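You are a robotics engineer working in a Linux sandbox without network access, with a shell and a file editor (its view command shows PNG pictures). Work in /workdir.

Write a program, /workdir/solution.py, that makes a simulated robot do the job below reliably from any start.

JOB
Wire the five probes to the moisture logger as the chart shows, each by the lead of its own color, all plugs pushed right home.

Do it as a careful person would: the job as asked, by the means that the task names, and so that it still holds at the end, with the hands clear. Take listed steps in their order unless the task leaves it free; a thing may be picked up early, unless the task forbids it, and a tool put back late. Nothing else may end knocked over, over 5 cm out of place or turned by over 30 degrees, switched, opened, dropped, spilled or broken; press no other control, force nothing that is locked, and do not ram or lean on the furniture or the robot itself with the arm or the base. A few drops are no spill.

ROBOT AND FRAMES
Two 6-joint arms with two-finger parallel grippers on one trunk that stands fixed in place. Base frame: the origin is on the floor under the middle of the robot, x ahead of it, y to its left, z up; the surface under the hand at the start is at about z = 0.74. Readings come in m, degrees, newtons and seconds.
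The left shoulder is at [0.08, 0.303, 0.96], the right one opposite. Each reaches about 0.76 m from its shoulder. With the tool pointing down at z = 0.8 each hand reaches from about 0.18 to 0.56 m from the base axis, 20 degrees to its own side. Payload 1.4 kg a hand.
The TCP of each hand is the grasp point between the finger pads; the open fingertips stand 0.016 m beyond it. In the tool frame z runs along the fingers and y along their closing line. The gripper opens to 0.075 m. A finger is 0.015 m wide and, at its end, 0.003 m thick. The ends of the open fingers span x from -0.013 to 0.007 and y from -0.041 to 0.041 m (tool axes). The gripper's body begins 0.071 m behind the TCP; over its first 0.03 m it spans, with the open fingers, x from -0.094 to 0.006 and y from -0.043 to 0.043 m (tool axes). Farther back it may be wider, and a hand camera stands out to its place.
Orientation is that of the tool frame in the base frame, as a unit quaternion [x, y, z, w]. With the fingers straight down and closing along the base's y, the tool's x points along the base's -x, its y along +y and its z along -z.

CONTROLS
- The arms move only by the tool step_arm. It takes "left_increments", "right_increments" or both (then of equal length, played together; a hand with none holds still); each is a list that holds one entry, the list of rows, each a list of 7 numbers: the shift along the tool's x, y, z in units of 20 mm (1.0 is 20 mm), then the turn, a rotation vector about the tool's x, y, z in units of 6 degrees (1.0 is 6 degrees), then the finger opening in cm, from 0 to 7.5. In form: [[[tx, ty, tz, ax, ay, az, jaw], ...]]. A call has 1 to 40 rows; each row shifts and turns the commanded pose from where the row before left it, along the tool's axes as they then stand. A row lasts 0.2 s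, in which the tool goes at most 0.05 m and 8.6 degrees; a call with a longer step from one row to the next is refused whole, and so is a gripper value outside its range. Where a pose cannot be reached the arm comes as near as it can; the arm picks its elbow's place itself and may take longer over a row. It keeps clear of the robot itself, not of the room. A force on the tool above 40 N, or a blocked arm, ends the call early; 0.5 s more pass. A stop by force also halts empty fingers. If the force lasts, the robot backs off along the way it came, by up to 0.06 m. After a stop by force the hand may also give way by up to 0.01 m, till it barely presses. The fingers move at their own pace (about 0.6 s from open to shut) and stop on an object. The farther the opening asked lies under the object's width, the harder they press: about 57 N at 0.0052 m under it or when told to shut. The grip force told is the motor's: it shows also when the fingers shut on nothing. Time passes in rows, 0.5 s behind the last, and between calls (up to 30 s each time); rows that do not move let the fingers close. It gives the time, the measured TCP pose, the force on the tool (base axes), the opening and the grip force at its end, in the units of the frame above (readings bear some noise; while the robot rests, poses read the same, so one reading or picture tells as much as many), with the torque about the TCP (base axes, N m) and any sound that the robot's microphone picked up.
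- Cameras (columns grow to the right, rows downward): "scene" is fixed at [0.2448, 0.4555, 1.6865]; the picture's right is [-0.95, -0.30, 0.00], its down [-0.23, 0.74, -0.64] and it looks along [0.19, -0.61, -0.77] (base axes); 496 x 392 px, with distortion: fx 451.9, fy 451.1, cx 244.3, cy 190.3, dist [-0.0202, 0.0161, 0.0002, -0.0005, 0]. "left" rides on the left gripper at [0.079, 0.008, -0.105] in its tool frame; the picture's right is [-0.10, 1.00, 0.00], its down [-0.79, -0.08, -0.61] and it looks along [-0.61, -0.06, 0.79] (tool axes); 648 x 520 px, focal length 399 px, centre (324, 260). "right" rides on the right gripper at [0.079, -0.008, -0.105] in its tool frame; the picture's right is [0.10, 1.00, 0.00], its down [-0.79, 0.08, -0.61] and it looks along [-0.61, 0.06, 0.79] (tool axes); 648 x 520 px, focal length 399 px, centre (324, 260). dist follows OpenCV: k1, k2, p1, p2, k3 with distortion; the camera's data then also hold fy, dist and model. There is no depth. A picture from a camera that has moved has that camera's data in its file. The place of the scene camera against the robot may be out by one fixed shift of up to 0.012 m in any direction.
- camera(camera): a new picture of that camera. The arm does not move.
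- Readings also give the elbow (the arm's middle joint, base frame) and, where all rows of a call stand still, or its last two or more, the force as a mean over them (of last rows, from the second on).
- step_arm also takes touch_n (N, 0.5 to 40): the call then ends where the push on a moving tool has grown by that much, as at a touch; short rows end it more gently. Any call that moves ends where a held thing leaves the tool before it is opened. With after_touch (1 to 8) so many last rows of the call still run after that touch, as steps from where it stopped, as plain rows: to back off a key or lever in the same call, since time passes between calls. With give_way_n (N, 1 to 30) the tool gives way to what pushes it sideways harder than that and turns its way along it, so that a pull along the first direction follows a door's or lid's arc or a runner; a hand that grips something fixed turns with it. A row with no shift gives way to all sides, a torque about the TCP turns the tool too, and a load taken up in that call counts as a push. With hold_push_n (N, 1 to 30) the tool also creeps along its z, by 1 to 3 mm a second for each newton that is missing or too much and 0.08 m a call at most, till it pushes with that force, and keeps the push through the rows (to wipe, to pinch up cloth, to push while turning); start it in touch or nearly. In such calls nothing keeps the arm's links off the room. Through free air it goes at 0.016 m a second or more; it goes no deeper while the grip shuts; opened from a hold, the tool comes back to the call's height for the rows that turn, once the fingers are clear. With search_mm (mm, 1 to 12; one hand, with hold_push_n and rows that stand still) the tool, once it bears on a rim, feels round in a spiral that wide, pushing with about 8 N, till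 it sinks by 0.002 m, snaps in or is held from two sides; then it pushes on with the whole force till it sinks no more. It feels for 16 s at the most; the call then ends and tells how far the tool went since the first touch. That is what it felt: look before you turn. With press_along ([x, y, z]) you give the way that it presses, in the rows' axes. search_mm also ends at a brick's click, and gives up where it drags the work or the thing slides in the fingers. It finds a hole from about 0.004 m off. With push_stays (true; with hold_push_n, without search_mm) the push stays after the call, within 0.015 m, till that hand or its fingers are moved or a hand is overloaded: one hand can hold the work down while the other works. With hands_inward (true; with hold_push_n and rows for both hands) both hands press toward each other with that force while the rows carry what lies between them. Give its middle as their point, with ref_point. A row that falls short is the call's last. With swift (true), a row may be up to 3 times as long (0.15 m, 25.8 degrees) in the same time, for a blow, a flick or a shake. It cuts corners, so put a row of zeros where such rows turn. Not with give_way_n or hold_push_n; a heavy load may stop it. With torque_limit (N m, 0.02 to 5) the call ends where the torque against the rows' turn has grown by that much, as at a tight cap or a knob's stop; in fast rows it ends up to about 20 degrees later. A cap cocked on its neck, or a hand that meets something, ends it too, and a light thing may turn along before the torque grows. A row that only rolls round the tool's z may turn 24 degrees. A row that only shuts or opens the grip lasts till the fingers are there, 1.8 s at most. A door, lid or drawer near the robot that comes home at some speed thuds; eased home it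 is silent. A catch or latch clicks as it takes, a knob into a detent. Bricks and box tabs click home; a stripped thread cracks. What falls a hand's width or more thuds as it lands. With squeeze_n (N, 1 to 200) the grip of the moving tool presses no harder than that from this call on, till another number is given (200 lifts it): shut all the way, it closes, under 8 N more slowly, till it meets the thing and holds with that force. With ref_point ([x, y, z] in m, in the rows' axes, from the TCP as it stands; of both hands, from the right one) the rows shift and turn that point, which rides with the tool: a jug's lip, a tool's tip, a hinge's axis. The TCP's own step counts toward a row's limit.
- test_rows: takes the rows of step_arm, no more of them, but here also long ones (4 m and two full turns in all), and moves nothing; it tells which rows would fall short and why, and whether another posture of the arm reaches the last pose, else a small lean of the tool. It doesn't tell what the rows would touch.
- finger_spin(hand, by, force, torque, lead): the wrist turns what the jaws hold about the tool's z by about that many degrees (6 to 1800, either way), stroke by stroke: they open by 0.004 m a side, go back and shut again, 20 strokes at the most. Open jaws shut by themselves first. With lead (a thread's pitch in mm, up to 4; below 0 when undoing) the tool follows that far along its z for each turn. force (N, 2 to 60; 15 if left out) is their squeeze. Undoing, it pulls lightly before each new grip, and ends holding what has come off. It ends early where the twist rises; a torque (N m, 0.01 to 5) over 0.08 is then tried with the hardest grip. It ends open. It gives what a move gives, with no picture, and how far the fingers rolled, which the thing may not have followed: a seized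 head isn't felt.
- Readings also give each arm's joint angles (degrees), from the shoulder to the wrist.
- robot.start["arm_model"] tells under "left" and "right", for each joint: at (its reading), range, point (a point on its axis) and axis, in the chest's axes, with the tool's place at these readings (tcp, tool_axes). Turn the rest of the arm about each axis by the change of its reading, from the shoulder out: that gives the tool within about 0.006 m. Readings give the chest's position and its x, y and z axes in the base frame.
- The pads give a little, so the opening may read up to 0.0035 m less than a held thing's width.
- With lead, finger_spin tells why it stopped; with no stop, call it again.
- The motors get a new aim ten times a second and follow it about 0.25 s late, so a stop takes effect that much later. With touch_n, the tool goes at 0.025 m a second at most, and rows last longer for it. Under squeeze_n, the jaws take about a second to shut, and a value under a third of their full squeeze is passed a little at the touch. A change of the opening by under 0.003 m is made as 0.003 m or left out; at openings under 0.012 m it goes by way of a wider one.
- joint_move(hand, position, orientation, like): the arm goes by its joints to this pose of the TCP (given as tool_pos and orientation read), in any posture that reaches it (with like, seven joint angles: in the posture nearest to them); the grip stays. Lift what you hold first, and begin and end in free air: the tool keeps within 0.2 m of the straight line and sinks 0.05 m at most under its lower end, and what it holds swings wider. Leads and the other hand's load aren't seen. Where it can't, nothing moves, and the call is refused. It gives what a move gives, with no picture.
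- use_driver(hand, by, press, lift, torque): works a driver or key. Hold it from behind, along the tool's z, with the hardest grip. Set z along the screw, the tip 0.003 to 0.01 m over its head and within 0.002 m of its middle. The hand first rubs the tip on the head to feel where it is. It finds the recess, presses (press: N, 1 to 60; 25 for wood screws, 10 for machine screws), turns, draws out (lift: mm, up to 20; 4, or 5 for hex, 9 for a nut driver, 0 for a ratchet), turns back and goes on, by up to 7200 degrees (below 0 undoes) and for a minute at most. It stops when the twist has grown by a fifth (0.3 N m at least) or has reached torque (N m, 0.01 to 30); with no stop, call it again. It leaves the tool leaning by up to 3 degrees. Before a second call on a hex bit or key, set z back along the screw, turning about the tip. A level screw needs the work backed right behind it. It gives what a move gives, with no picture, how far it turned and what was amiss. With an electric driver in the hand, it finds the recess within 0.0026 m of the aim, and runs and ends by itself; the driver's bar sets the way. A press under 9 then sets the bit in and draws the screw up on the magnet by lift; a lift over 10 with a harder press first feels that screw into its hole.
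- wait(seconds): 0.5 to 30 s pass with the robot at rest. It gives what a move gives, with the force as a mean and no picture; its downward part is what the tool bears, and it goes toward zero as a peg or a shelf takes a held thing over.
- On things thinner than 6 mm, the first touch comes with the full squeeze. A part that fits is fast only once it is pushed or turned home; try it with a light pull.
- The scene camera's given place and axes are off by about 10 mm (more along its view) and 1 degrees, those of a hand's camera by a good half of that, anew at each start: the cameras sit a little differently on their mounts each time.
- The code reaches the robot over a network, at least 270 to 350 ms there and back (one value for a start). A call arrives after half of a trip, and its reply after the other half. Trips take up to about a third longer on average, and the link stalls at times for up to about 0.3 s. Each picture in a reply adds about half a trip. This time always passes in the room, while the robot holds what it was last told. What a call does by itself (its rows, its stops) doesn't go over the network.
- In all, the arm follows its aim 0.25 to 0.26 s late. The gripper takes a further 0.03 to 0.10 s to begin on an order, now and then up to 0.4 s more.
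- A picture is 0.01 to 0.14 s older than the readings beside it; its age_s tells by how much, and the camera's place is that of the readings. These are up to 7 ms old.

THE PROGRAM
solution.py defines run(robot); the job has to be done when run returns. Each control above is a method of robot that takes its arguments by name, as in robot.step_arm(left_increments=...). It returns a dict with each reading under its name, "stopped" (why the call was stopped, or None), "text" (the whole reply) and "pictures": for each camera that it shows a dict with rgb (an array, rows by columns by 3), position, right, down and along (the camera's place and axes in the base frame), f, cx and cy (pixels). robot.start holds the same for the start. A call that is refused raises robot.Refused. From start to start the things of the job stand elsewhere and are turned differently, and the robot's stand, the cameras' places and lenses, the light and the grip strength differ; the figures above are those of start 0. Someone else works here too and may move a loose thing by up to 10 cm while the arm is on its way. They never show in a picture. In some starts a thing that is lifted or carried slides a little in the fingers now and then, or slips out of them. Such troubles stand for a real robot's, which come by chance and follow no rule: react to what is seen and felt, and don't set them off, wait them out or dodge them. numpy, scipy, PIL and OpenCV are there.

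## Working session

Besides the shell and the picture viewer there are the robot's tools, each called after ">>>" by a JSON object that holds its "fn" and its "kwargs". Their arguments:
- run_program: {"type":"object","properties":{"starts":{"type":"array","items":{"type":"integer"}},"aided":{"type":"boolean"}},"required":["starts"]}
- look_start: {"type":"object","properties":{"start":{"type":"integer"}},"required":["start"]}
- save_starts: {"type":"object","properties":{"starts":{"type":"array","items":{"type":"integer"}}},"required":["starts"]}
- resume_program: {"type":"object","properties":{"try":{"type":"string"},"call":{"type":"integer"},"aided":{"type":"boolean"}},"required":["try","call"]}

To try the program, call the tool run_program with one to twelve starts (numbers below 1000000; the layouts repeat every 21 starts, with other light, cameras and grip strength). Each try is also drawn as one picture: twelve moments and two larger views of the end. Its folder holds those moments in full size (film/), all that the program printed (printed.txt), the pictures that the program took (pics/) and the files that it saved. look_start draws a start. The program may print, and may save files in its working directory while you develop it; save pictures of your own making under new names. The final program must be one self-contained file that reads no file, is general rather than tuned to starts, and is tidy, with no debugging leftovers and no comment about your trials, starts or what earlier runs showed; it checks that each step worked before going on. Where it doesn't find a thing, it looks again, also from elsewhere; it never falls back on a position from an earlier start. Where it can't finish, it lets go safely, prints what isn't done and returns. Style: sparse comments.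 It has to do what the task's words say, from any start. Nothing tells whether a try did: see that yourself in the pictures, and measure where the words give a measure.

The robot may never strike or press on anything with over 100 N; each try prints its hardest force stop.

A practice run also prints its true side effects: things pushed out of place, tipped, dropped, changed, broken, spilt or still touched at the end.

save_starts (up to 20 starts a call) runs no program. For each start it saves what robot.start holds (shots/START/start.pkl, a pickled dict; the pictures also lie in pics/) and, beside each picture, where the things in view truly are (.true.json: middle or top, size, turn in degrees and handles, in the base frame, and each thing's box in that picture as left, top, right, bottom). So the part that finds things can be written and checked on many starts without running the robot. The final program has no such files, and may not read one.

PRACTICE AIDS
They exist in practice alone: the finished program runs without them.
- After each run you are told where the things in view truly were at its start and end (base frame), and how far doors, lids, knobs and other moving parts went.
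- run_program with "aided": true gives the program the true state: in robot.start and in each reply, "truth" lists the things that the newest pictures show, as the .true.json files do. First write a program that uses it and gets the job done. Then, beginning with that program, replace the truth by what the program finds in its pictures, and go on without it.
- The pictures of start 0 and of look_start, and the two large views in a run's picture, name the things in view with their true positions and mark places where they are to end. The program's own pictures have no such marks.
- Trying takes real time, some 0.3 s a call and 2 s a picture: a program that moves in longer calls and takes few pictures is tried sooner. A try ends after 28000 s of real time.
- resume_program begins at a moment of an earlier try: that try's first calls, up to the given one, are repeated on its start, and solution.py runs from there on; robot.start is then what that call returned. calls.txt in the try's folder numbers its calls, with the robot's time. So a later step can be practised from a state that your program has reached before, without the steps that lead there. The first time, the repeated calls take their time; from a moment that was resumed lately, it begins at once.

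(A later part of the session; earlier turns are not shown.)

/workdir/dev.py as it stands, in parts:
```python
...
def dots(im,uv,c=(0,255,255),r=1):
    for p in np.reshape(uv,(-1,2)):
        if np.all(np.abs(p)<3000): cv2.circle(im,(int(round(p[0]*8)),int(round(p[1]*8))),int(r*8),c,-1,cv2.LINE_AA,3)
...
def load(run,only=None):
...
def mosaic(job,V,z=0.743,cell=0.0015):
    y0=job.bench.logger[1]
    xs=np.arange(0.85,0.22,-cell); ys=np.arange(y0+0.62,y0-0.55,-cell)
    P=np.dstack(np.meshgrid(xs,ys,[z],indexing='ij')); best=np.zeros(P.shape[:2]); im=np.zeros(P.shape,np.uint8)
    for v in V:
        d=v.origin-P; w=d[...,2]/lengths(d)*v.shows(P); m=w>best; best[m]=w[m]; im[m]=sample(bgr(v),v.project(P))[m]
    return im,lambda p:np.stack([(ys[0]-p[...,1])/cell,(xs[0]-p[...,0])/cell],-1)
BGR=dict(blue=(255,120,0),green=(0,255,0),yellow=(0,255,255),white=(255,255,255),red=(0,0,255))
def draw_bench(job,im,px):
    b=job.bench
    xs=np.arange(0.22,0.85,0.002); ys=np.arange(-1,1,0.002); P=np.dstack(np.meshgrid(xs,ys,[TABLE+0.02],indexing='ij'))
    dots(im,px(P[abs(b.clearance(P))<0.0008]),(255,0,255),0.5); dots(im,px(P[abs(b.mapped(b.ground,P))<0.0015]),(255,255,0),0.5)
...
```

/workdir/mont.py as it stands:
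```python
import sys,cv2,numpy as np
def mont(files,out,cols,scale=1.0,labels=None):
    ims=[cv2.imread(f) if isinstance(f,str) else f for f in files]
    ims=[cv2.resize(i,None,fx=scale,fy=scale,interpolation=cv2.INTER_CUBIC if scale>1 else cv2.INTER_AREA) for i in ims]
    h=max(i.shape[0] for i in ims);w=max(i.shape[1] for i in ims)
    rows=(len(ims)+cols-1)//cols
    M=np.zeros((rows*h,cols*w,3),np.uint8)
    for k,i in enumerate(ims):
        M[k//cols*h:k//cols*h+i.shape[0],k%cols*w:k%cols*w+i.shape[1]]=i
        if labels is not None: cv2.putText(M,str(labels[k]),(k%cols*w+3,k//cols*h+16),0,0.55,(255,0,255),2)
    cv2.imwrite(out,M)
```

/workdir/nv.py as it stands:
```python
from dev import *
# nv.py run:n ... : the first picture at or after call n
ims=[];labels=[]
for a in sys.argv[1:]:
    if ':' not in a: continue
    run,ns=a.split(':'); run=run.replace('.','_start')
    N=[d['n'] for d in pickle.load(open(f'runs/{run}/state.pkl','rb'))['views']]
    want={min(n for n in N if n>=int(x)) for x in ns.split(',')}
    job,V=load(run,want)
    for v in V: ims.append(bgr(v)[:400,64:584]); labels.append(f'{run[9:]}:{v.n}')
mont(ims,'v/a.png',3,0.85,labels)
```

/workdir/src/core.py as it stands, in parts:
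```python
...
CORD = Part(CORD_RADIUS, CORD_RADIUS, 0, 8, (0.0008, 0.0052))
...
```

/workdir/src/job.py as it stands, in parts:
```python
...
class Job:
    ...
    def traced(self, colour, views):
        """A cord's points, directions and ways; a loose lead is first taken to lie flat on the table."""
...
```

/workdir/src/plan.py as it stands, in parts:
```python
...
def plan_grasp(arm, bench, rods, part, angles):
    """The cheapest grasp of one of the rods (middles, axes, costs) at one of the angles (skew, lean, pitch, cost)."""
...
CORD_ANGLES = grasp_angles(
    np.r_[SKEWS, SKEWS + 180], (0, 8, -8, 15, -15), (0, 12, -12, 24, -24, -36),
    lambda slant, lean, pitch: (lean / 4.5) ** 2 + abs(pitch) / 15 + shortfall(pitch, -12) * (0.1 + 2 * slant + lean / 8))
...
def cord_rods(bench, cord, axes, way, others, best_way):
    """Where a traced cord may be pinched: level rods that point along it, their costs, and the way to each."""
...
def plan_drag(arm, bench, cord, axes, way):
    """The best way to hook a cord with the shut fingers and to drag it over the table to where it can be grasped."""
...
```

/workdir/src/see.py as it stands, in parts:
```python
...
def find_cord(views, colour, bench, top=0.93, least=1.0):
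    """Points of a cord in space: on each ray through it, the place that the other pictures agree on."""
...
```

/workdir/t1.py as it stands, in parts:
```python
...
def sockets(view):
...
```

View /workdir/v/a.png

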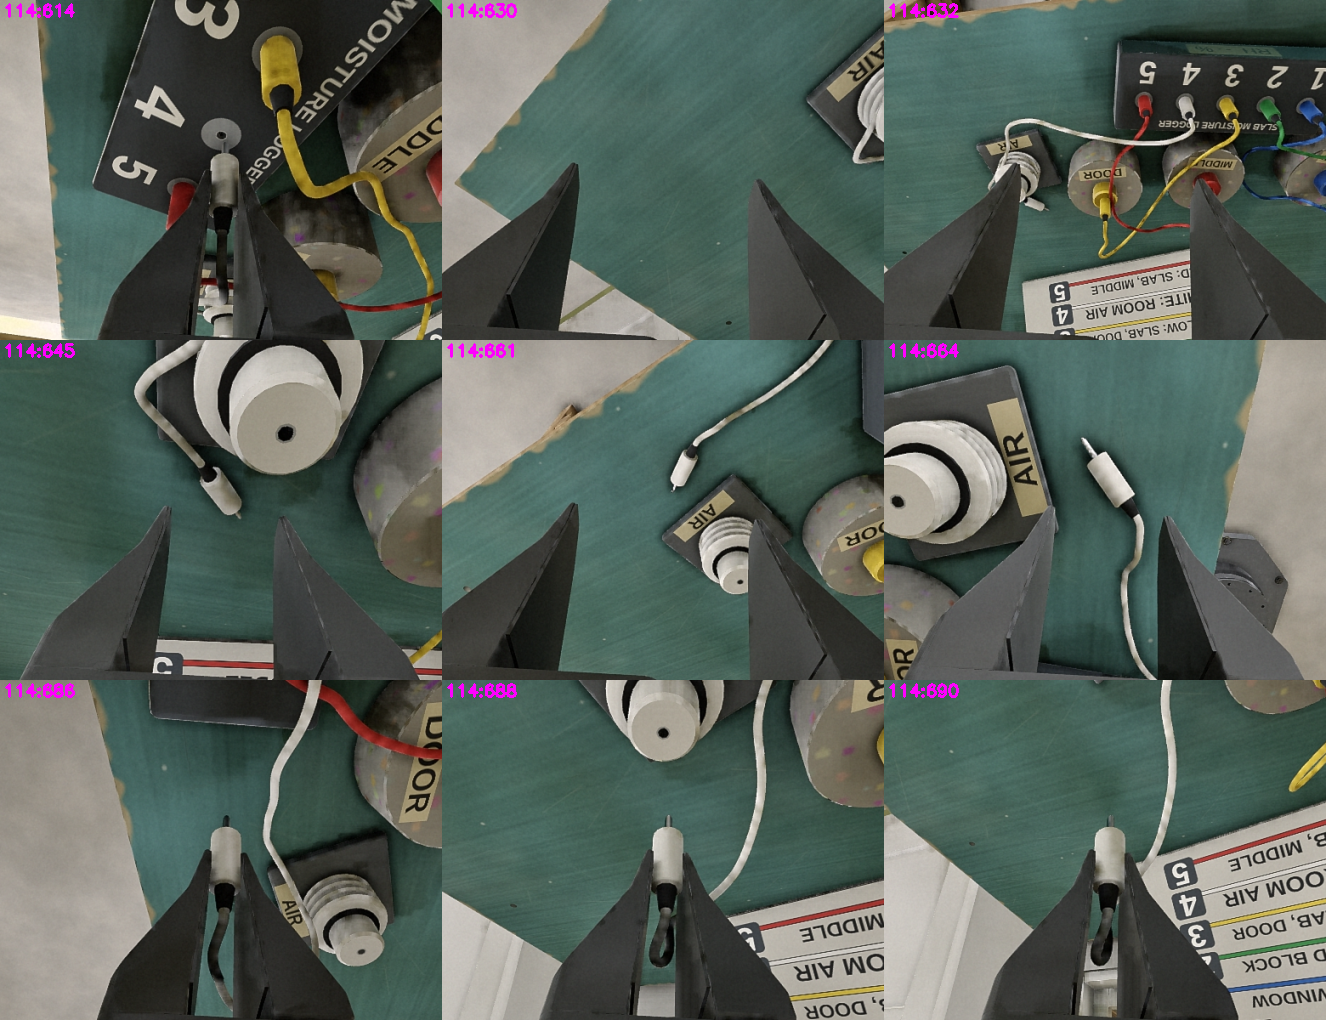

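>>> {"fn": "run_program", "kwargs": {"starts": [119,120]}}

```text
start 119: the program crashed; ended at 3714 s after 1400 calls; force stops 2, the hardest at 40 N; side effects: ml logger tipped; picture: runs/051_start119/film.png
truly, at the start (base frame, m): blue probe lead middle [0.393, -0.576, 0.743]; blue probe plug middle [0.379, -0.449, 0.746], turned 2.0 degrees; blue probe plug middle [0.427, -0.453, 0.746], turned 26.0 degrees; green probe lead middle [0.627, -0.271, 0.743]; green probe plug middle [0.657, -0.146, 0.746], turned 155.0 degrees; green probe plug middle [0.7, -0.166, 0.746], turned 145.0 degrees; yellow probe lead middle [0.416, -0.001, 0.743]; yellow probe plug middle [0.401, 0.126, 0.746], turned 28.0 degrees; yellow probe plug middle [0.449, 0.122, 0.746], turned 7.0 degrees; white probe plug middle [0.589, 0.241, 0.746], turned 161.0 degrees; white probe plug middle [0.636, 0.232, 0.746], turned 161.0 degrees; red probe lead middle [0.624, -0.608, 0.743]; red probe plug middle [0.642, -0.481, 0.746], turned 20.0 degrees; red probe plug middle [0.687, -0.497, 0.746], turned 151.0 degrees; moisture logger middle [0.425, -0.22, 0.762], turned -90.0 degrees; middle slab core middle [0.564, -0.223, 0.775], turned -90.0 degrees
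truly, at the end (base frame, m): blue probe lead middle [0.604, -0.18, 0.794]; blue probe plug middle [0.551, -0.081, 0.822], turned -1.0 degrees; green probe lead middle [0.406, 0.163, 0.747]; green probe plug middle [0.334, 0.062, 0.712], turned 52.0 degrees; green probe plug middle [0.542, 0.28, 0.747], turned 94.0 degrees; yellow probe lead middle [0.448, 0.128, 0.794]; yellow probe plug middle [0.404, 0.006, 0.747], turned 32.0 degrees; yellow probe plug middle [0.491, 0.211, 0.823], turned -69.0 degrees; white probe lead middle [0.709, -0.464, 0.77]; white probe plug middle [0.717, -0.553, 0.822], turned 20.0 degrees; red probe lead middle [0.676, -0.317, 0.805]; red probe plug middle [0.581, -0.19, 0.822], turned -101.0 degrees; door slab core middle [0.491, 0.211, 0.775], turned -7.0 degrees; oak test block middle [0.549, 0.098, 0.775], turned -83.0 degrees; window slab core middle [0.551, -0.082, 0.775], turned -78.0 degrees; long walnut block middle [0.546, 0.645, 0.749], turned -91.0 degrees
Traceback (most recent call last):
  File "solution.py", line 2240, in run
    job.wire(colour)
    ~~~~~~~~^^^^^^^^
  File "solution.py", line 2204, in wire
    moves = 0 if self.advance(colour, self.open_ends(colour)[0], 9 + 4 * moves) else moves + 1
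                 ~~~~~~~~~~~~^^^^^^^^^^^^^^^^^^^^^^^^^^^^^^^^^^^^^^^^^^^^^^^^^^
  File "solution.py", line 2178, in advance
    self.move_by_plug(colour, end, grasp)
    ~~~~~~~~~~~~~~~~~^^^^^^^^^^^^^^^^^^^^
  File "solution.py", line 1946, in move_by_plug
    grasp = self.pick_up(planned, colour)
  File "solution.py", line 1871, in pick_up
    bench, grasp = self.bench, self.approach(planned, colour)
                               ~~~~~~~~~~~~~^^^^^^^^^^^^^^^^^
  File "solution.py", line 1818, in approach
    view = arm.look()
  File "solution.py", line 415, in look
    picture = self.robot.camera(camera=self.side)["pictures"][self.side]
              ~~~~~~~~~~~~~~~~~^^^^^^^^^^^^^^^^^^
  File "solution.py", line 184, in f
    if _N[0]>PARAM.get('limit',1500): raise SystemError('limit')
                                      ^^^^^^^^^^^^^^^^^^^^^^^^^^
SystemError: limit

start 120: the program ran to its end; ended at 1655 s after 729 calls; force stops 0; side effects: none; picture: runs/051_start120/film.png
truly, at the start (base frame, m): blue probe lead middle [0.289, -0.043, 0.736]; blue probe plug middle [0.328, 0.078, 0.746], turned -30.0 degrees; blue probe plug middle [0.369, 0.054, 0.746], turned -31.0 degrees; green probe lead middle [0.636, 0.259, 0.743]; green probe plug middle [0.598, 0.381, 0.746], turned 169.0 degrees; green probe plug middle [0.646, 0.386, 0.746], turned 178.0 degrees; yellow probe lead middle [0.322, 0.586, 0.743]; yellow probe plug middle [0.328, 0.713, 0.746], turned -2.0 degrees; yellow probe plug middle [0.374, 0.702, 0.746], turned -3.0 degrees; white probe lead middle [0.651, 0.529, 0.743]; white probe plug middle [0.588, 0.641, 0.746], turned 178.0 degrees; white probe plug middle [0.634, 0.656, 0.746], turned -172.0 degrees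; red probe lead middle [0.637, -0.037, 0.743]; red probe plug middle [0.601, 0.085, 0.746], turned 44.0 degrees; red probe plug middle [0.649, 0.09, 0.746], turned 175.0 degrees; air probe stand middle [0.52, -0.005, 0.775], turned -97.0 degrees
truly, at the end (base frame, m): blue probe lead middle [0.491, 0.385, 0.822]; blue probe plug middle [0.386, 0.386, 0.797], turned -28.0 degrees; blue probe plug middle [0.509, 0.441, 0.822], turned -40.0 degrees; green probe lead middle [0.494, 0.468, 0.839]; green probe plug middle [0.499, 0.608, 0.822], turned -22.0 degrees; green probe plug middle [0.388, 0.341, 0.797], turned -28.0 degrees; yellow probe lead middle [0.455, 0.196, 0.819]; yellow probe plug middle [0.39, 0.296, 0.797], turned -59.0 degrees; yellow probe plug middle [0.504, 0.145, 0.822], turned 2.0 degrees; white probe lead middle [0.505, 0.135, 0.86]; white probe plug middle [0.52, -0.005, 0.822], turned 15.0 degrees; white probe plug middle [0.392, 0.251, 0.797], turned -32.0 degrees; red probe lead middle [0.519, 0.225, 0.857]; red probe plug middle [0.394, 0.206, 0.797], turned -13.0 degrees; red probe plug middle [0.512, 0.293, 0.822], turned -154.0 degrees; oak test block middle [0.499, 0.607, 0.775], turned -83.0 degrees
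```

```bash
cd /workdir; python3 dg.py 051_start119 051_start120 | cut -c1-400
```

```text
== runs/051_start119
53 b (399,-443>86)(447,-446>84)v1 port:-1.4 GR[0,0,15][-3,-1,4][-2,-4,5] 68 W|10|14|16 21 HO 23 H...p SEATED
104 b (456,-467>-104)v1 probe:0.6 GR[0,0,0][0,0,6][0,2,6] 83 W|10|12|18 29 26 H...pppppppp SEATED
157 y (407,134>85)(455,131>86)v1 port:5.6 GR[-24,0,15][-3,2,2][-3,1,2] 68 W|10|12|17 18 HO 20 H.......... 17 17 H...p SEATED
267 y (510,-480>-67)v1 probe:12.8 GR[162,0,-24][3,1,6][3,0,6] put[449,-470]
286 y (458,-448>-136)v1 probe:2.6 GR[0,0,0][1,-2,6][1,0,6] 82? W|10|12|18 24 24 H...pppppppppppp STOP@334p STOP@336p 24 26 H....pppppp SEATED
368 w (594,252>79)(642,244>80)v1 port:inf GL[180,8,0][-1,0,4][-1,3,5] put[437,-30] HO
393 w (438,-1>-57)v1 port:2.3 GR[0,0,8][-2,-1,3][-2,1,3] 75 W|10|13|17 21 HO 22 H..p STOP@437p SEATED
441 w (485,-516>-114)v1 probe:0.7 GR[0,0,8][-1,0,6][-1,1,6] 74? W|10|11|15 30 30 H...ppppp SEATED
491 r (662,-471>76)(708,-486>72)v1 port:inf tr0.45 r (708,-486>71)(666,-471>74)v3 port:inf DRAG[608,-630,742]
512 r v1 port:inf tr0.14 tr0.25 r (633,-554>-142)(666,-516>49)v6 port:inf GRc[0,0,12][-3,1,5][-2,-1,5] HO
548 r (369,-625>-127)(458,-664>-108)v1 port:3.3 GR[0,0,15][-3,-1,5][-2,1,5] 69 W|10|12|15 15 HO 17 H....p SEATED
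601 r (445,-583>-105)v1 probe:1.0 GR[0,0,15][-2,0,5][-2,1,5] 68 W|10|11|14 26 26 H..pppppp SEATED
644 g (670,-130>66)(716,-148>68)v1 port:inf tr0.14 tr0.41 g (714,-146>67)(670,-134>68)v6 port:inf DRAG[656,-289,742]
668 g (694,-146>43)v1 port:inf tr0.13 tr0.14 tr0.15 tr0.09 tr0.13 tr0.07 tr0.07 tr0.0 g (715,-180>33)v9 port:inf
725 g (709,-179>38)v1 port:inf tr0.15 tr0.17 tr0.16 tr0.1 tr0.13 tr0.08 tr0.03 tr0.06 tr0.05 g v9 port:inf GLc[180,-8,0] unseen
799 g (695,-148>54)(708,-179>39)v1 port:inf tr0.14 tr0.13 tr0.17 tr0.1 tr0.14 tr0.26 g (713,-177>44)v9 port:inf GRc[0,0,-24][3,0,2][3,0,3] HO STOP@852 ! LOST
855 g (697,-148>57)(714,-177>35)v2 port:inf tr0.15 tr0.12 logger tr0.12 tr0.1 tr0.12 tr0.04 tr0.05 tr0.06 tr0.06 g v9 port:inf GLc[0,-8,0] unseen unseen[0,0,1][-1,-2,6][0,-2,5] MISS
938 g (698,-145>51)(714,-173>29)v1 port:inf tr0.12 tr0.14 tr0.14 tr0.13 tr0.09 tr0.08 tr0.05 tr0.0 tr0.0 g v9 port:inf
1004 g (700,-150>51)(715,-180>40)v1 port:inf tr0.1 tr0.09 tr0.14 tr0.08 tr0.08 tr0.09 tr0.0 tr0.0 g v9 port:inf
1074 g (696,-145>57)v1 port:inf tr0.12 tr0.25 g (710,-181>40)(694,-151>51)v6 port:inf GRc[162,-8,-12] unseen[3,-1,1][3,-6,1][1,-7,2] MISS
1105 g (717,-175>36)(697,-147>40)v1 port:inf tr0.07 tr0.08 logger tr0.1 tr0.08 tr0.05 tr0.06 tr0.06 tr0.0 g (716,-174>33)v9 port:inf
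1162 g (712,-174>36)v1 port:inf tr0.09 tr0.27 g (700,-148>51)(717,-177>38)v6 port:inf GRc[18,0,-24] unseen[7,-7,-5][11,-10,-3] MISS
1192 g (705,-145>50)(719,-175>34)v1 port:inf tr0.14 tr0.18 tr0.16 tr0.11 tr0.13 tr0.29 g (719,-169>37)(699,-143>52)v9 port:inf GRc[-36,8,-12] unseen
1242 g (716,-171>36)(701,-143>90)v1 port:inf tr0.12 tr0.16 tr0.32 g (703,-148>54)(712,-175>37)v9 port:inf GRc[-128,8,-12] unseen[4,-3,-3][7,1,4][8,0,4] MISS
1278 g (714,-176>32)v1 port:inf tr0.11 tr0.27 g (701,-146>52)(717,-177>33)v6 port:inf GRc[128,-8,-12][2,-2,4][2,-2,4][2,2,4] HO STOP@1308 STOP@1310 STOP@1312
1318 g (619,-487>-135)v2 port:inf GR[18,24,-12][-1,-3,2][1,-1,3] put[430,-7] HO STOP@1337
1356 sock g (465,42>30)v1 port:inf GL[0,0,0][1,0,3][1,-2,3] put[418,8] HO
1382 g v1 port:inf tr0.16 tr0.31 g (545,299>5)v6 port:inf GL[180,0,-12]
== runs/051_start120
57 b (317,80>60)(359,57>60)v1 port:1.3 GL[0,0,15][-2,-1,0][-2,-2,1] 68 W|10|11 25 HO 26 H.......ppp SEATED
127 b (386,66>-98)v1 probe:3.0 GL[0,0,0][2,1,4][1,3,4] 82? W|10|11|17|19 34 W|10|10 27 28 H..p SEATED
175 y (308,718>77)(353,708>78)v1 port:14.5 GL[180,0,-12][0,-2,2][0,-2,3] put[369,120] HO
196 y (372,86>111)v1 port:-0.4 GL[0,0,15][-1,-1,1][0,-3,2] 67 W|10|11|15 21 HO 20 H...ppp SEATED
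245 y (384,-2>-70)v1 probe:4.8 GL[36,0,15][-1,-2,2][-1,2,2] 69 W|10|11|16 25 23 H...p SEATED
295 g (583,386>97)(629,391>96)v1 port:8.5 GL[-12,-6,0][0,7,-1][1,10,-4] MISS
310 g (593,390>102)(633,393>91)v1 port:7.2 GL[0,-12,15] ! replan 6.1[-3,1,5][-2,0,7] 69 W|10|9|14 26 HO 29 28 H....pppp REACH@372ppp REACH@376p SEATED
380 g (367,31>-109)v1 probe:-0.6 GL[0,0,8][-2,1,3][-2,3,3] 74 W|10|12|18|19 28 28 H..ppppppppp STOP@425pp STOP@428p STOP@430p STOP@432p 28 29 H..pp SEATED
449 w (613,664>109)(569,648>108)v2 port:inf GLn[0,-28,0][2,-5,3][2,-3,7][1,-4,8] put[369,120] HO
478 w (362,70>140)v1 port:0.6 GL[0,0,15][-1,-1,1][-1,-2,1] 69? W|10|11|16 25 HO 27 H....ppp SEATED
531 w (351,-33>-121)v1 probe:-0.9 GL[0,0,15][-2,0,1][-2,2,1] 69 W|10|9|11 25 24 H...p SEATED
579 r (594,89>93)(641,94>94)v1 port:20.2 GL[0,-8,-24] unseen
583 r (594,90>99)(642,96>96)v1 port:21.0 GL[0,-8,-24] unseen unseen[0,6,1][2,4,2] put[369,120] HO
605 r (376,85>127)v1 port:2.1 GL[0,0,8][-1,-1,3][-1,-3,3] 75 W|10|11 27 HO 25 H....pppp SEATED
659 r v1 probe:inf tr0.4 r (389,-58>-107)v3 probe:1.0 GL[0,0,15][-2,-5,1][-2,-1,2] 68 W|10|9|12 18 18 H..p SEATED ! EMPTY white probe 1
```

View /workdir/runs/051_start119/film.png

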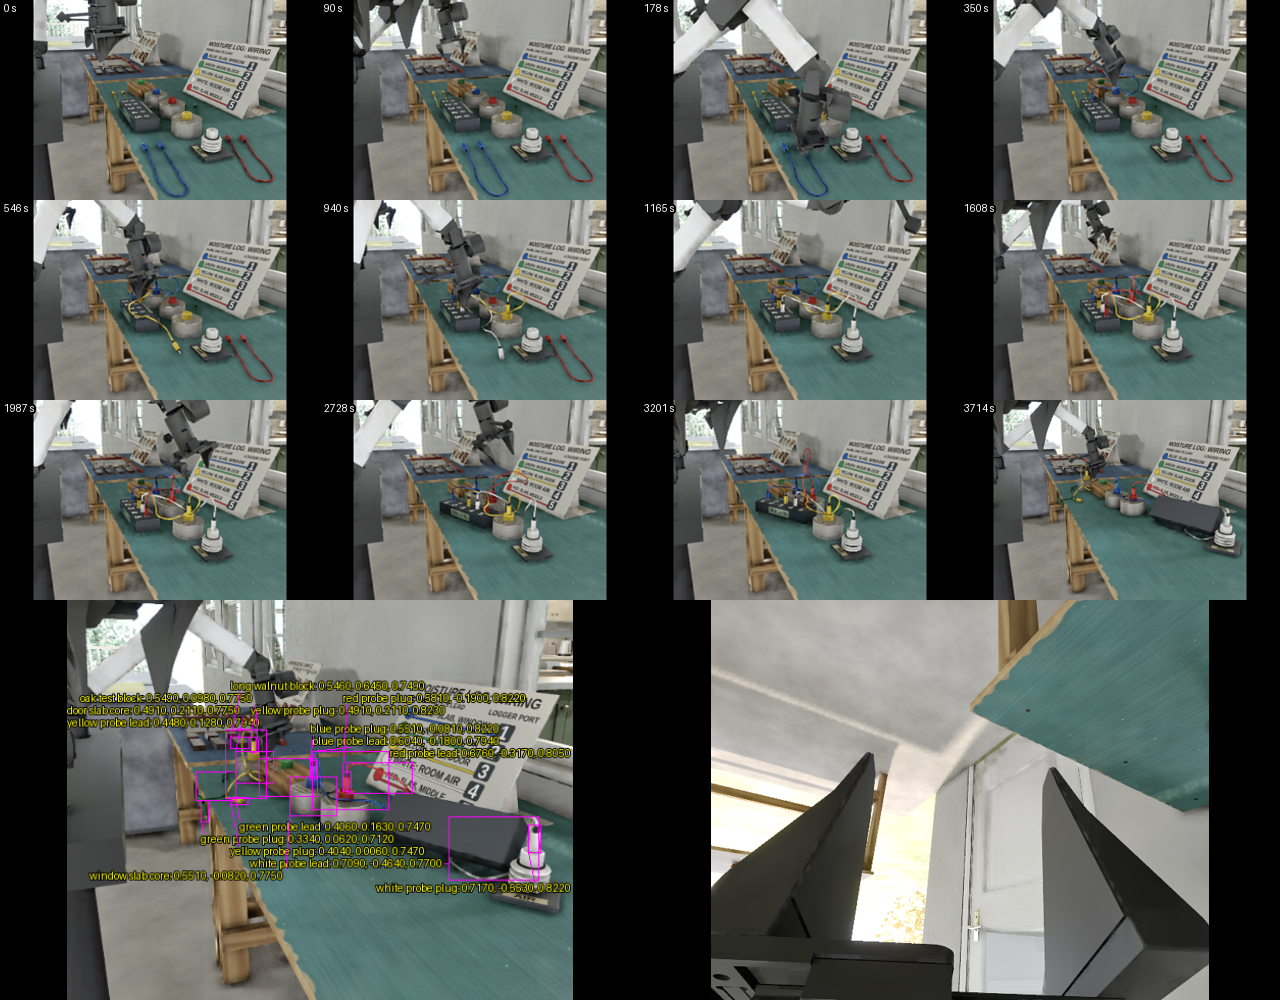

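```bash
cd /workdir && python3 nv.py 051.119:646,648,650,652,654,658,662,666,670
```

```text
(no output)
```

View /workdir/v/a.png

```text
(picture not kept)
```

```bash
cd /workdir && awk '/CHECKPOINT 644/,/CHECKPOINT 668/' runs/051_start119/log.txt | cut -c1-170 | grep -v ' lid '; awk '/CHECKPOINT 799/,/CHECKPOINT 855/' runs/051_start119/log.txt | cut -c1-330 | tail -32
```

```text
CHECKPOINT 644
#645 right t 1393.7 p [ 558.1 -161.4  895.5] lag [ 0.3 -1.7  1.1 -1.  -0.7 -0.8] F [9.1 2.6 1. ] open 74.3 0.0 elbow 56.5 56.5 
#646 pic right p [ 559.1 -164.9  895.5]
located green [ 670.8 -130.3  746.5][40.2 91.6] [ 716.  -148.5  746.5][37.4 92.8] 1 views TRUE 
plan green port inf
  by plug right [ 670.8 -130.3  746.5] 37.5 60.6
#647 right t 1397.4 p [ 518.7 -182.1  946.3] lag [-0.2 -1.2  0.8  0.4 -0.6 -0.7] F [9.5 2.  1.9] open 74.3 0.0 elbow 69.9 69.9 
#648 pic right p [ 517.9 -178.9  946.3]
#649 right t 1402.4 p [ 586.1 -225.5  971.8] lag [-0.2  0.9 -0.8  0.5 -0.5 -0.6] F [-13.3  -1.1  -5.2] open 74.3 0.0 elbow 54.9 54.8 
#650 pic right p [ 586.1 -225.5  971.8]
#651 right t 1410.1 p [538.8 -94.7 963.8] lag [ 0.5 -1.7  1.2 -1.   0.9  0.7] F [9.9 1.8 2.6] open 74.3 0.1 elbow 61.4 61.2 
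#652 pic right p [540.2 -98.1 963.8]
  traced green [648, 650, 652] 40 0.14
#653 right t 1416.4 p [ 532.3 -259.9  966.1] lag [-0.2  0.9 -0.6  0.5 -0.5 -0.3] F [-12.5  -0.7  -6.3] open 74.3 0.0 elbow 47.9 47.8 
#654 pic right p [ 532.  -256.5  966.1]
#655 right t 1421.3 p [ 573.6 -315.2  971.1] lag [-0.3 -1.7  1.3 -1.  -0.8 -0.9] F [10.6  0.7  3.4] open 74.3 0.0 elbow 63.1 63.0 
#656 pic right p [ 573.6 -315.2  971.1]
#657 right t 1429.1 p [ 547.5 -178.7  967.2] lag [ 0.4 -1.4  0.9 -1.   0.7  0.7] F [8.4 0.4 1.8] open 74.3 0.0 elbow 68.8 68.9 
#658 pic right p [ 548.3 -182.2  967.2]
  traced green [648, 650, 652, 654, 656, 658] 193 0.41
located green [ 714.1 -146.8  746.5][38.5 92.3] [ 670.3 -134.5  746.5][36.4 93.1] 6 views TRUE 
plan green port inf
  by cord right [ 640.2 -320.4  742. ] 23.59 31.81 0.14
drag right [[ 656.9 -289.7  742. ]
 [ 546.9 -289.7  742. ]] 13.6 lean 36.0
#660 right t 1449.6 p [ 675.  -293.8  789.5] lag [-0.3  1.  -0.4 -0.9 -0.6 -0.5] F [-5.9 -0.2  1.3] open 23.6 0.0 elbow 45.1 45.3 
#661 right t 1451.0 p [ 676.3 -289.6  789.7] lag [-0.3  0.4  0.7 -1.5 -0.6 -0.5] F [-10.1   1.2   1.8] open 0.0 39.1 elbow 44.3 44.1 
#662 pic right p [ 676.3 -289.6  789.7]
  look 662
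#663 right t 1453.5 p [ 673.1 -290.4  762.1] lag [-0.3  1.8  0.1 -0.4  0.5 -0.5] F [0.3 0.8 2.6] open 0.0 39.5 elbow 47.9 48.1 
#664 right t 1454.9 p [ 671.5 -289.7  757. ] lag [-0.   1.5  0.2 -0.4  0.2 -0.1] F [-1.5 -0.9  1.6] open 0.0 38.8 elbow 47.6 47.6 
#665 right t 1456.3 p [ 670.9 -289.7  755.3] lag [-0.   1.7 -0.3  0.1 -0.  -0. ] F [-2.3  0.   2. ] open 0.0 39.6 elbow 47.5 47.7 
#666 right t 1461.8 p [ 577.1 -287.5  751. ] lag [ 0.5  1.2 -0.3  6.5  0.1  0.7] F [-3.3 -0.6  0.7] open 0.0 39.9 elbow 47.0 46.9 
#667 pic right p [ 577.2 -291.2  751. ]
  look 667
#668 right t 1464.1 p [ 579.2 -290.9  781.5] lag [ 0.4 -1.6 -2.3  2.8  0.1  0.7] F [-1.7  0.  -4.1] open 0.0 39.8 elbow 44.4 44.3 
CHECKPOINT 668
#836 pic right p [ 358.1 -429.5  980.6]
  lid 836 0.49 [-1.4  0.6] share 0.44
#837 right t 1997.4 p [ 390.8 -510.7  986. ] lag [-0.5  1.  -1.4  1.2 -0.7 -1. ] F [-7.4  5.1 -4.3] open 75.0 0.0 elbow 76.6 76.7 
#838 pic right p [ 390.8 -510.7  986. ]
#839 right t 2005.2 p [ 433.9 -378.5  983.9] lag [ 0.2 -1.7  1.  -0.5  0.8  0.8] F [ 7.  -3.   1.6] open 75.0 0.0 elbow 79.8 79.8 
#840 pic right p [ 433.4 -381.2  983.9]
  traced green [824, 826, 828, 830, 832, 834, 836, 838, 840] 51 0.26
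located green [ 713.3 -177.3  746.5][70.9 70.5] 9 views TRUE 
plan green port inf
  by cord right [ 578.3 -291.4  742. ] 11.12 31.81 0.09
grasp right 0.002 [ 578.3 -291.4  742. ] cost 11.1 [ -0.   0. -24.] 0.022
#842 right t 2018.6 p [ 567.6 -320.8  812.1] lag [ 0.1  1.1  0.7 -0.6 -0.8 -0.7] F [ 2.1 -0.9  2.1] open 22.2 0.0 elbow 52.8 52.8 
#843 pic right p [ 567.6 -320.8  812.1]
  seen 843 (array([ 1.4, -0.5,  0. ]), array([-34.8, -93.7]))
#844 right t 2020.7 p [ 574.  -306.6  780.5] lag [ 0.1  1.1  1.  -1.  -1.   0.7] F [ 0.8 -0.8  2.6] open 22.2 0.0 elbow 53.1 53.0 
#845 pic right p [ 574.  -306.6  780.5]
  seen 845 (array([ 1.4, -0.5,  0. ]), array([-34.8, -93.7]))
#846 right t 2022.4 p [ 577.2 -306.   771.1] lag [ 0.5  0.6  0.  -1.6 -0.8  0.8] F [-12.1   0.4   1.2] open 22.2 0.0 elbow 51.2 51.2 
#847 right t 2024.4 p [ 578.6 -300.5  756.1] lag [ 0.4  1.3  0.8 -1.   0.8  0.6] F [ 0.1 -0.2  3.8] open 22.2 0.6 elbow 52.4 52.4 
#848 right t 2025.8 p [ 578.4 -300.8  754.9] lag [ 0.   1.5  0.1 -0.2  0.  -0. ] F [-3.6  0.9  2. ] open 22.2 0.1 elbow 52.2 52.1 
  off [ 2.8 -0.3  1.5]
#849 right t 2028.1 p [ 577.7 -300.6  753.9] lag [ 0.   1.6 -0.2 -0.   0.1 -0. ] F [ 1.9 -0.9  3. ] open 2.6 23.2 elbow 52.4 52.4 
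#850 right t 2029.3 p [ 577.7 -300.6  753.8] lag [ 0.   1.6 -0.2  0.   0.1 -0. ] F [ 0.1 -0.2  2.7] open 3.1 10.5 elbow 52.4 52.4 
  off3 [3.2 0.4 2.6]
#851 right t 2031.0 p [ 575.5 -310.5  771.7] lag [-0.3 -1.7 -0.8  0.7 -0.  -0.8] F [-0.6  0.3 -3.1] open 1.9 4.9 elbow 52.2 52.0 
  holds True 0.0019
hoist [ 446.9 -390.2  740. ] [ 667.3 -709.   740. ] 31.8 [70.1 19.2]
#852 right t 2037.0 p [ 572.6 -304.8 1160.7] lag [ -2.1 -11.5   2.  -40.4  -1.3  19.4] F [ 1.3 -0.1  1.1] open 0.0 39.1 elbow 47.4 47.3 ['stopped in row 23 (right hand): the held thing left the tool; the commanded pose is now the measured one']
! LOST
#854 right t 2039.2 p [ 572.5 -304.3 1160.8] lag [-0.  -0.1  0.1 -0.1  0.1 -0.1] F [0.3 0.2 0.2] open 24.0 0.0 elbow 47.4 47.1 
#855 right t 2040.4 p [ 576.6 -304.3 1185.5] lag [-0.   1.  -0.8  1.9  0.  -0. ] F [-8.4  0.5 -8.1] open 24.0 0.0 elbow 31.2 30.8 
CHECKPOINT 855
```

```bash
cd /workdir && python3 nv.py 051.119:674,682,836,843,845,857,865,875,879; grep -n 'MOVED' runs/051_start119/log.txt;  awk '/CHECKPOINT 1278/,/CHECKPOINT 1318/' runs/051_start119/log.txt | cut -c1-330 | tail -12
```

```text
1345:  LOGGER MOVED [  486.6  -201.3 -1072.8]
1695:  LOGGER MOVED [ 483.9 -168.1 -915.7]
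2044:  SOCKET MOVED 1359 green [561.6 115.2 810. ]
#1307 right t 3413.4 p [ 586.3 -271.   770.5] lag [ 0.4 -1.9  1.   0.7  0.7  0.5] F [10.1 -0.8 -1.3] open 3.4 11.9 elbow 54.8 54.6 
  holds True 0.0034
hoist [ 625.8 -260.9  740. ] [ 907.2 -635.8  740. ] 65.9 [-80.3  24.6]
#1308 right t 3420.9 p [ 566.7 -269.9 1077.8] lag [  1.5  -9.8  -9.7 -40.7   2.4 -18.3] F [ -0.1   0.  -10. ] open 3.6 11.6 elbow 55.4 55.7 ['stopped in row 34 (right hand): the arm was blocked; the commanded pose is now the measured one']
#1310 right t 3427.1 p [ 571.8 -284.  1044.1] lag [-23.5   5.7 -20.9 -64.8   0.9  -4.3] F [  0.8  -0.6 -10.6] open 3.5 11.3 elbow 58.5 58.3 ['stopped in row 21 (right hand): the force on the tool passed its limit at 40 N (the readings are from after the stop); the commanded pose is now the measured one']
#1312 right t 3433.3 p [ 671.6 -520.5 1072.3] lag [ -1.5  16.1 -15.  -51.5   1.6  -3.1] F [-10.3   3.9  -9.9] open 3.5 10.7 elbow 56.5 56.5 ['stopped in row 22 (right hand): the arm was blocked; the commanded pose is now the measured one']
#1314 right t 3443.3 p [ 761.5 -562.3 1025.3] lag [ 0.2 -1.8 -2.   0.1  0.9 -0.7] F [-3.8  1.3 -3.9] open 3.5 11.1 elbow 46.8 47.0 
#1315 right t 3452.1 p [ 701.5 -400.9  850.1] lag [ 3.5  3.3  1.3  6.9 -3.8  2.5] F [-9.2 -7.5  4. ] open 3.4 10.6 elbow 43.9 43.9 
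#1316 right t 3455.4 p [ 672.3 -308.   799.3] lag [ 1.   2.2  2.6  3.3 -3.6  3.5] F [ 3.5 -2.1  5. ] open 3.5 11.4 elbow 43.5 43.4 ['heard: thud']
#1317 right t 3456.6 p [ 672.5 -307.   798.9] lag [ 1.   2.4  2.2  3.7 -3.2  3.5] F [ 7.  -3.5  5.2] open 23.8 0.0 elbow 44.0 43.8 
#1318 right t 3458.8 p [ 678.6 -293.1  845.9] lag [ 0.5 -2.2  0.   1.8 -1.1  0.8] F [-2.7 -1.3 -2.5] open 24.5 0.0 elbow 33.9 34.2 
CHECKPOINT 1318
```

View /workdir/v/a.png

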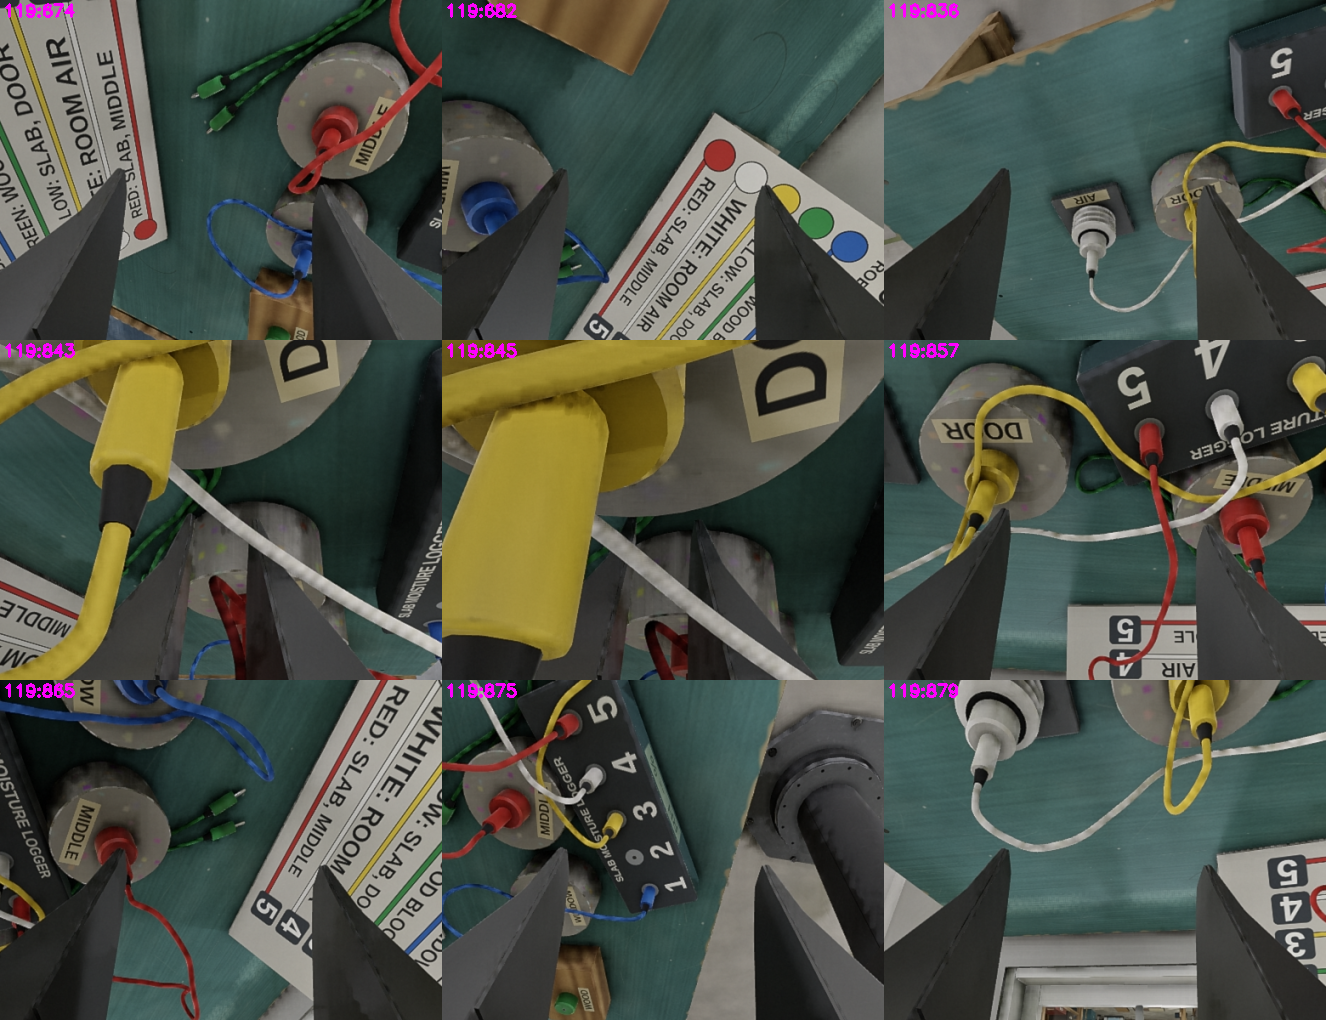

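```bash
cd /workdir && cat > t64.py <<'EOF'
from dev import *
import dev
run='051_start119'
job,V=load(run,set(range(646,659))); b=job.bench
b.__dict__.update(pickle.load(open(f'runs/{run}/ck368.pkl','rb'))['bench'])
dev.log=lambda *a:print(*a)
views=[v for v in V if v.n>=648]
tr=job.traced('green',views)
rods,ways=cord_rods(b,*tr,[],tr[2].max()/2)
arm=job.arms[1]
for k in np.argsort(ways):
    g=plan_grasp(arm,b,(rods[0][k:k+1],rods[1][k:k+1],rods[2][k:k+1]*0),CORD,CORD_ANGLES)
    print(round(ways[k],2),rods[0][k]*1000,rods[1][k][:2]*100,round(rods[2][k],1),round(g.cost,1),g.arm and Rot.from_matrix(g.tilt).as_euler('ZXY',degrees=True))
print({c:s*1000 for c,s in b.sockets.items()})
d=plan_drag(arm,b,*tr); print(d.cost,d.line*1000)
im,px=mosaic(job,views); draw_bench(job,im,px); dots(im,px(tr[0]),(0,0,255),1)
for c in ('red','yellow','blue','white'):
    P=find_cord(views,c,b); print(c,len(P),P[:,2].max(initial=0)); dots(im,px(P),BGR[c],1)
cv2.imwrite('v/a.png',cv2.resize(im[:330,250:780],None,fx=2,fy=2))
EOF
python3 t64.py
```

```text
0.0 [ 619.4 -245.3  742. ] [-54.  -84.2] 36.3 inf None
0.02 [ 609.9 -262.3  742. ] [-40.7 -91.4] 23.5 18.4 [128.  -8. -12.]
0.03 [ 608.  -266.4  742. ] [-39.8 -91.7] 22.7 17.9 [128.  -8. -12.]
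0.03 [ 604.5 -274.5  742. ] [-38.1 -92.5] 21.0 11.1 [162.  -8.   0.]
0.05 [ 599.6 -287.8  742. ] [-36.9 -92.9] 18.4 9.8 [162.  -8. -12.]
0.07 [ 594.  -303.4  742. ] [-29.5 -95.5] 15.4 20.5 [-18.  15.   0.]
0.08 [ 592.8 -313.9  742. ] [  -0.2 -100. ] 13.6 16.5 [-0. 15.  0.]
0.09 [ 594.2 -322.6  742. ] [ 20.9 -97.8] 12.2 25.8 [ 36.  15. -12.]
0.12 [ 624.6 -337.6  742. ] [87.2 49. ] 7.6 inf None
0.12 [ 626.1 -336.8  742. ] [82.  57.2] 7.3 21.2 [162.  15. -12.]
0.14 [ 638.3 -324.3  742. ] [49.4 87. ] 5.6 23.6 [162.  15. -12.]
0.14 [ 640.2 -320.4  742. ] [45.2 89.2] 5.2 18.4 [180.  15. -12.]
0.16 [ 647.8 -306.6  742. ] [48.4 87.5] 3.9 30.2 [128.  15.   0.]
0.17 [ 653.  -297.2  742. ] [47.6 87.9] 3.0 30.2 [128.  15.   0.]
0.18 [ 656.9 -289.7  742. ] [51.7 85.6] 2.4 49.7 [162.  15. -24.]
0.19 [ 663.4 -277.4  742. ] [37.1 92.9] 1.2 inf None
0.21 [ 667.9 -264.   742. ] [26.  96.6] 0.3 inf None
0.21 [ 668.3 -260.1  742. ] [29.9 95.4] 1.0 inf None
0.23 [ 673.9 -242.   742. ] [ 8.7 99.6] 3.3 23.8 [ 18. -15.  12.]
0.24 [ 677.7 -228.5  742. ] [42.9 90.3] 2.9 85.0 [-128.   -8.  -36.]
0.26 [ 683.5 -216.2  742. ] [41.3 91.1] 4.0 inf None
0.27 [ 690.2 -200.7  742. ] [42.9 90.3] 5.3 inf None
0.29 [ 696.6 -187.   742. ] [41.5 91. ] 6.5 inf None
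0.29 [ 697.8 -184.4  742. ] [42.  90.7] 6.8 inf None
0.32 [ 705.9 -160.7  742. ] [35.1 93.6] 8.8 inf None
0.33 [ 711.4 -153.7  742. ] [49.8 86.7] 9.5 inf None
0.33 [ 713.  -148.4  742. ] [40.  91.6] 9.9 inf None
0.34 [ 716.4 -140.6  742. ] [47.6 87.9] 10.6 inf None
0.36 [ 664.4 -141.   742. ] [41.2 91.1] 12.7 85.0 [-128.    8.  -36.]
0.37 [ 659.2 -154.5  742. ] [-18.4 -98.3] 13.2 inf None
0.37 [ 668.5 -132.5  742. ] [47.4 88. ] 13.4 87.2 [-128.    8.  -36.]
0.38 [ 671.1 -126.7  742. ] [36.5 93.1] 13.9 87.0 [-128.    8.  -36.]
0.39 [ 653.1 -172.   742. ] [-38.6 -92.3] 14.7 inf None
0.39 [ 652.7 -173.4  742. ] [-41.9 -90.8] 14.8 inf None
0.4 [ 648.5 -183.7  742. ] [-33.6 -94.2] 15.7 inf None
0.41 [ 646.6 -188.5  742. ] [-38.5 -92.3] 16.1 inf None
{'blue': array([561.2, -72.7, 810. ]), 'green': array([546.5, 117.2, 810. ]), 'yellow': array([ 565.3, -375.3,  810. ]), 'white': array([ 573.3, -518.1,  810. ]), 'red': array([ 581.6, -210.8,  810. ])}
13.648948117221837 [[ 656.9 -289.7  742. ]
 [ 546.9 -289.7  742. ]]
red 1404 0.8770000000000001
yellow 284 0.8800000000000001
blue 1045 0.9010000000000001
white 4140 0.9280000000000002
```

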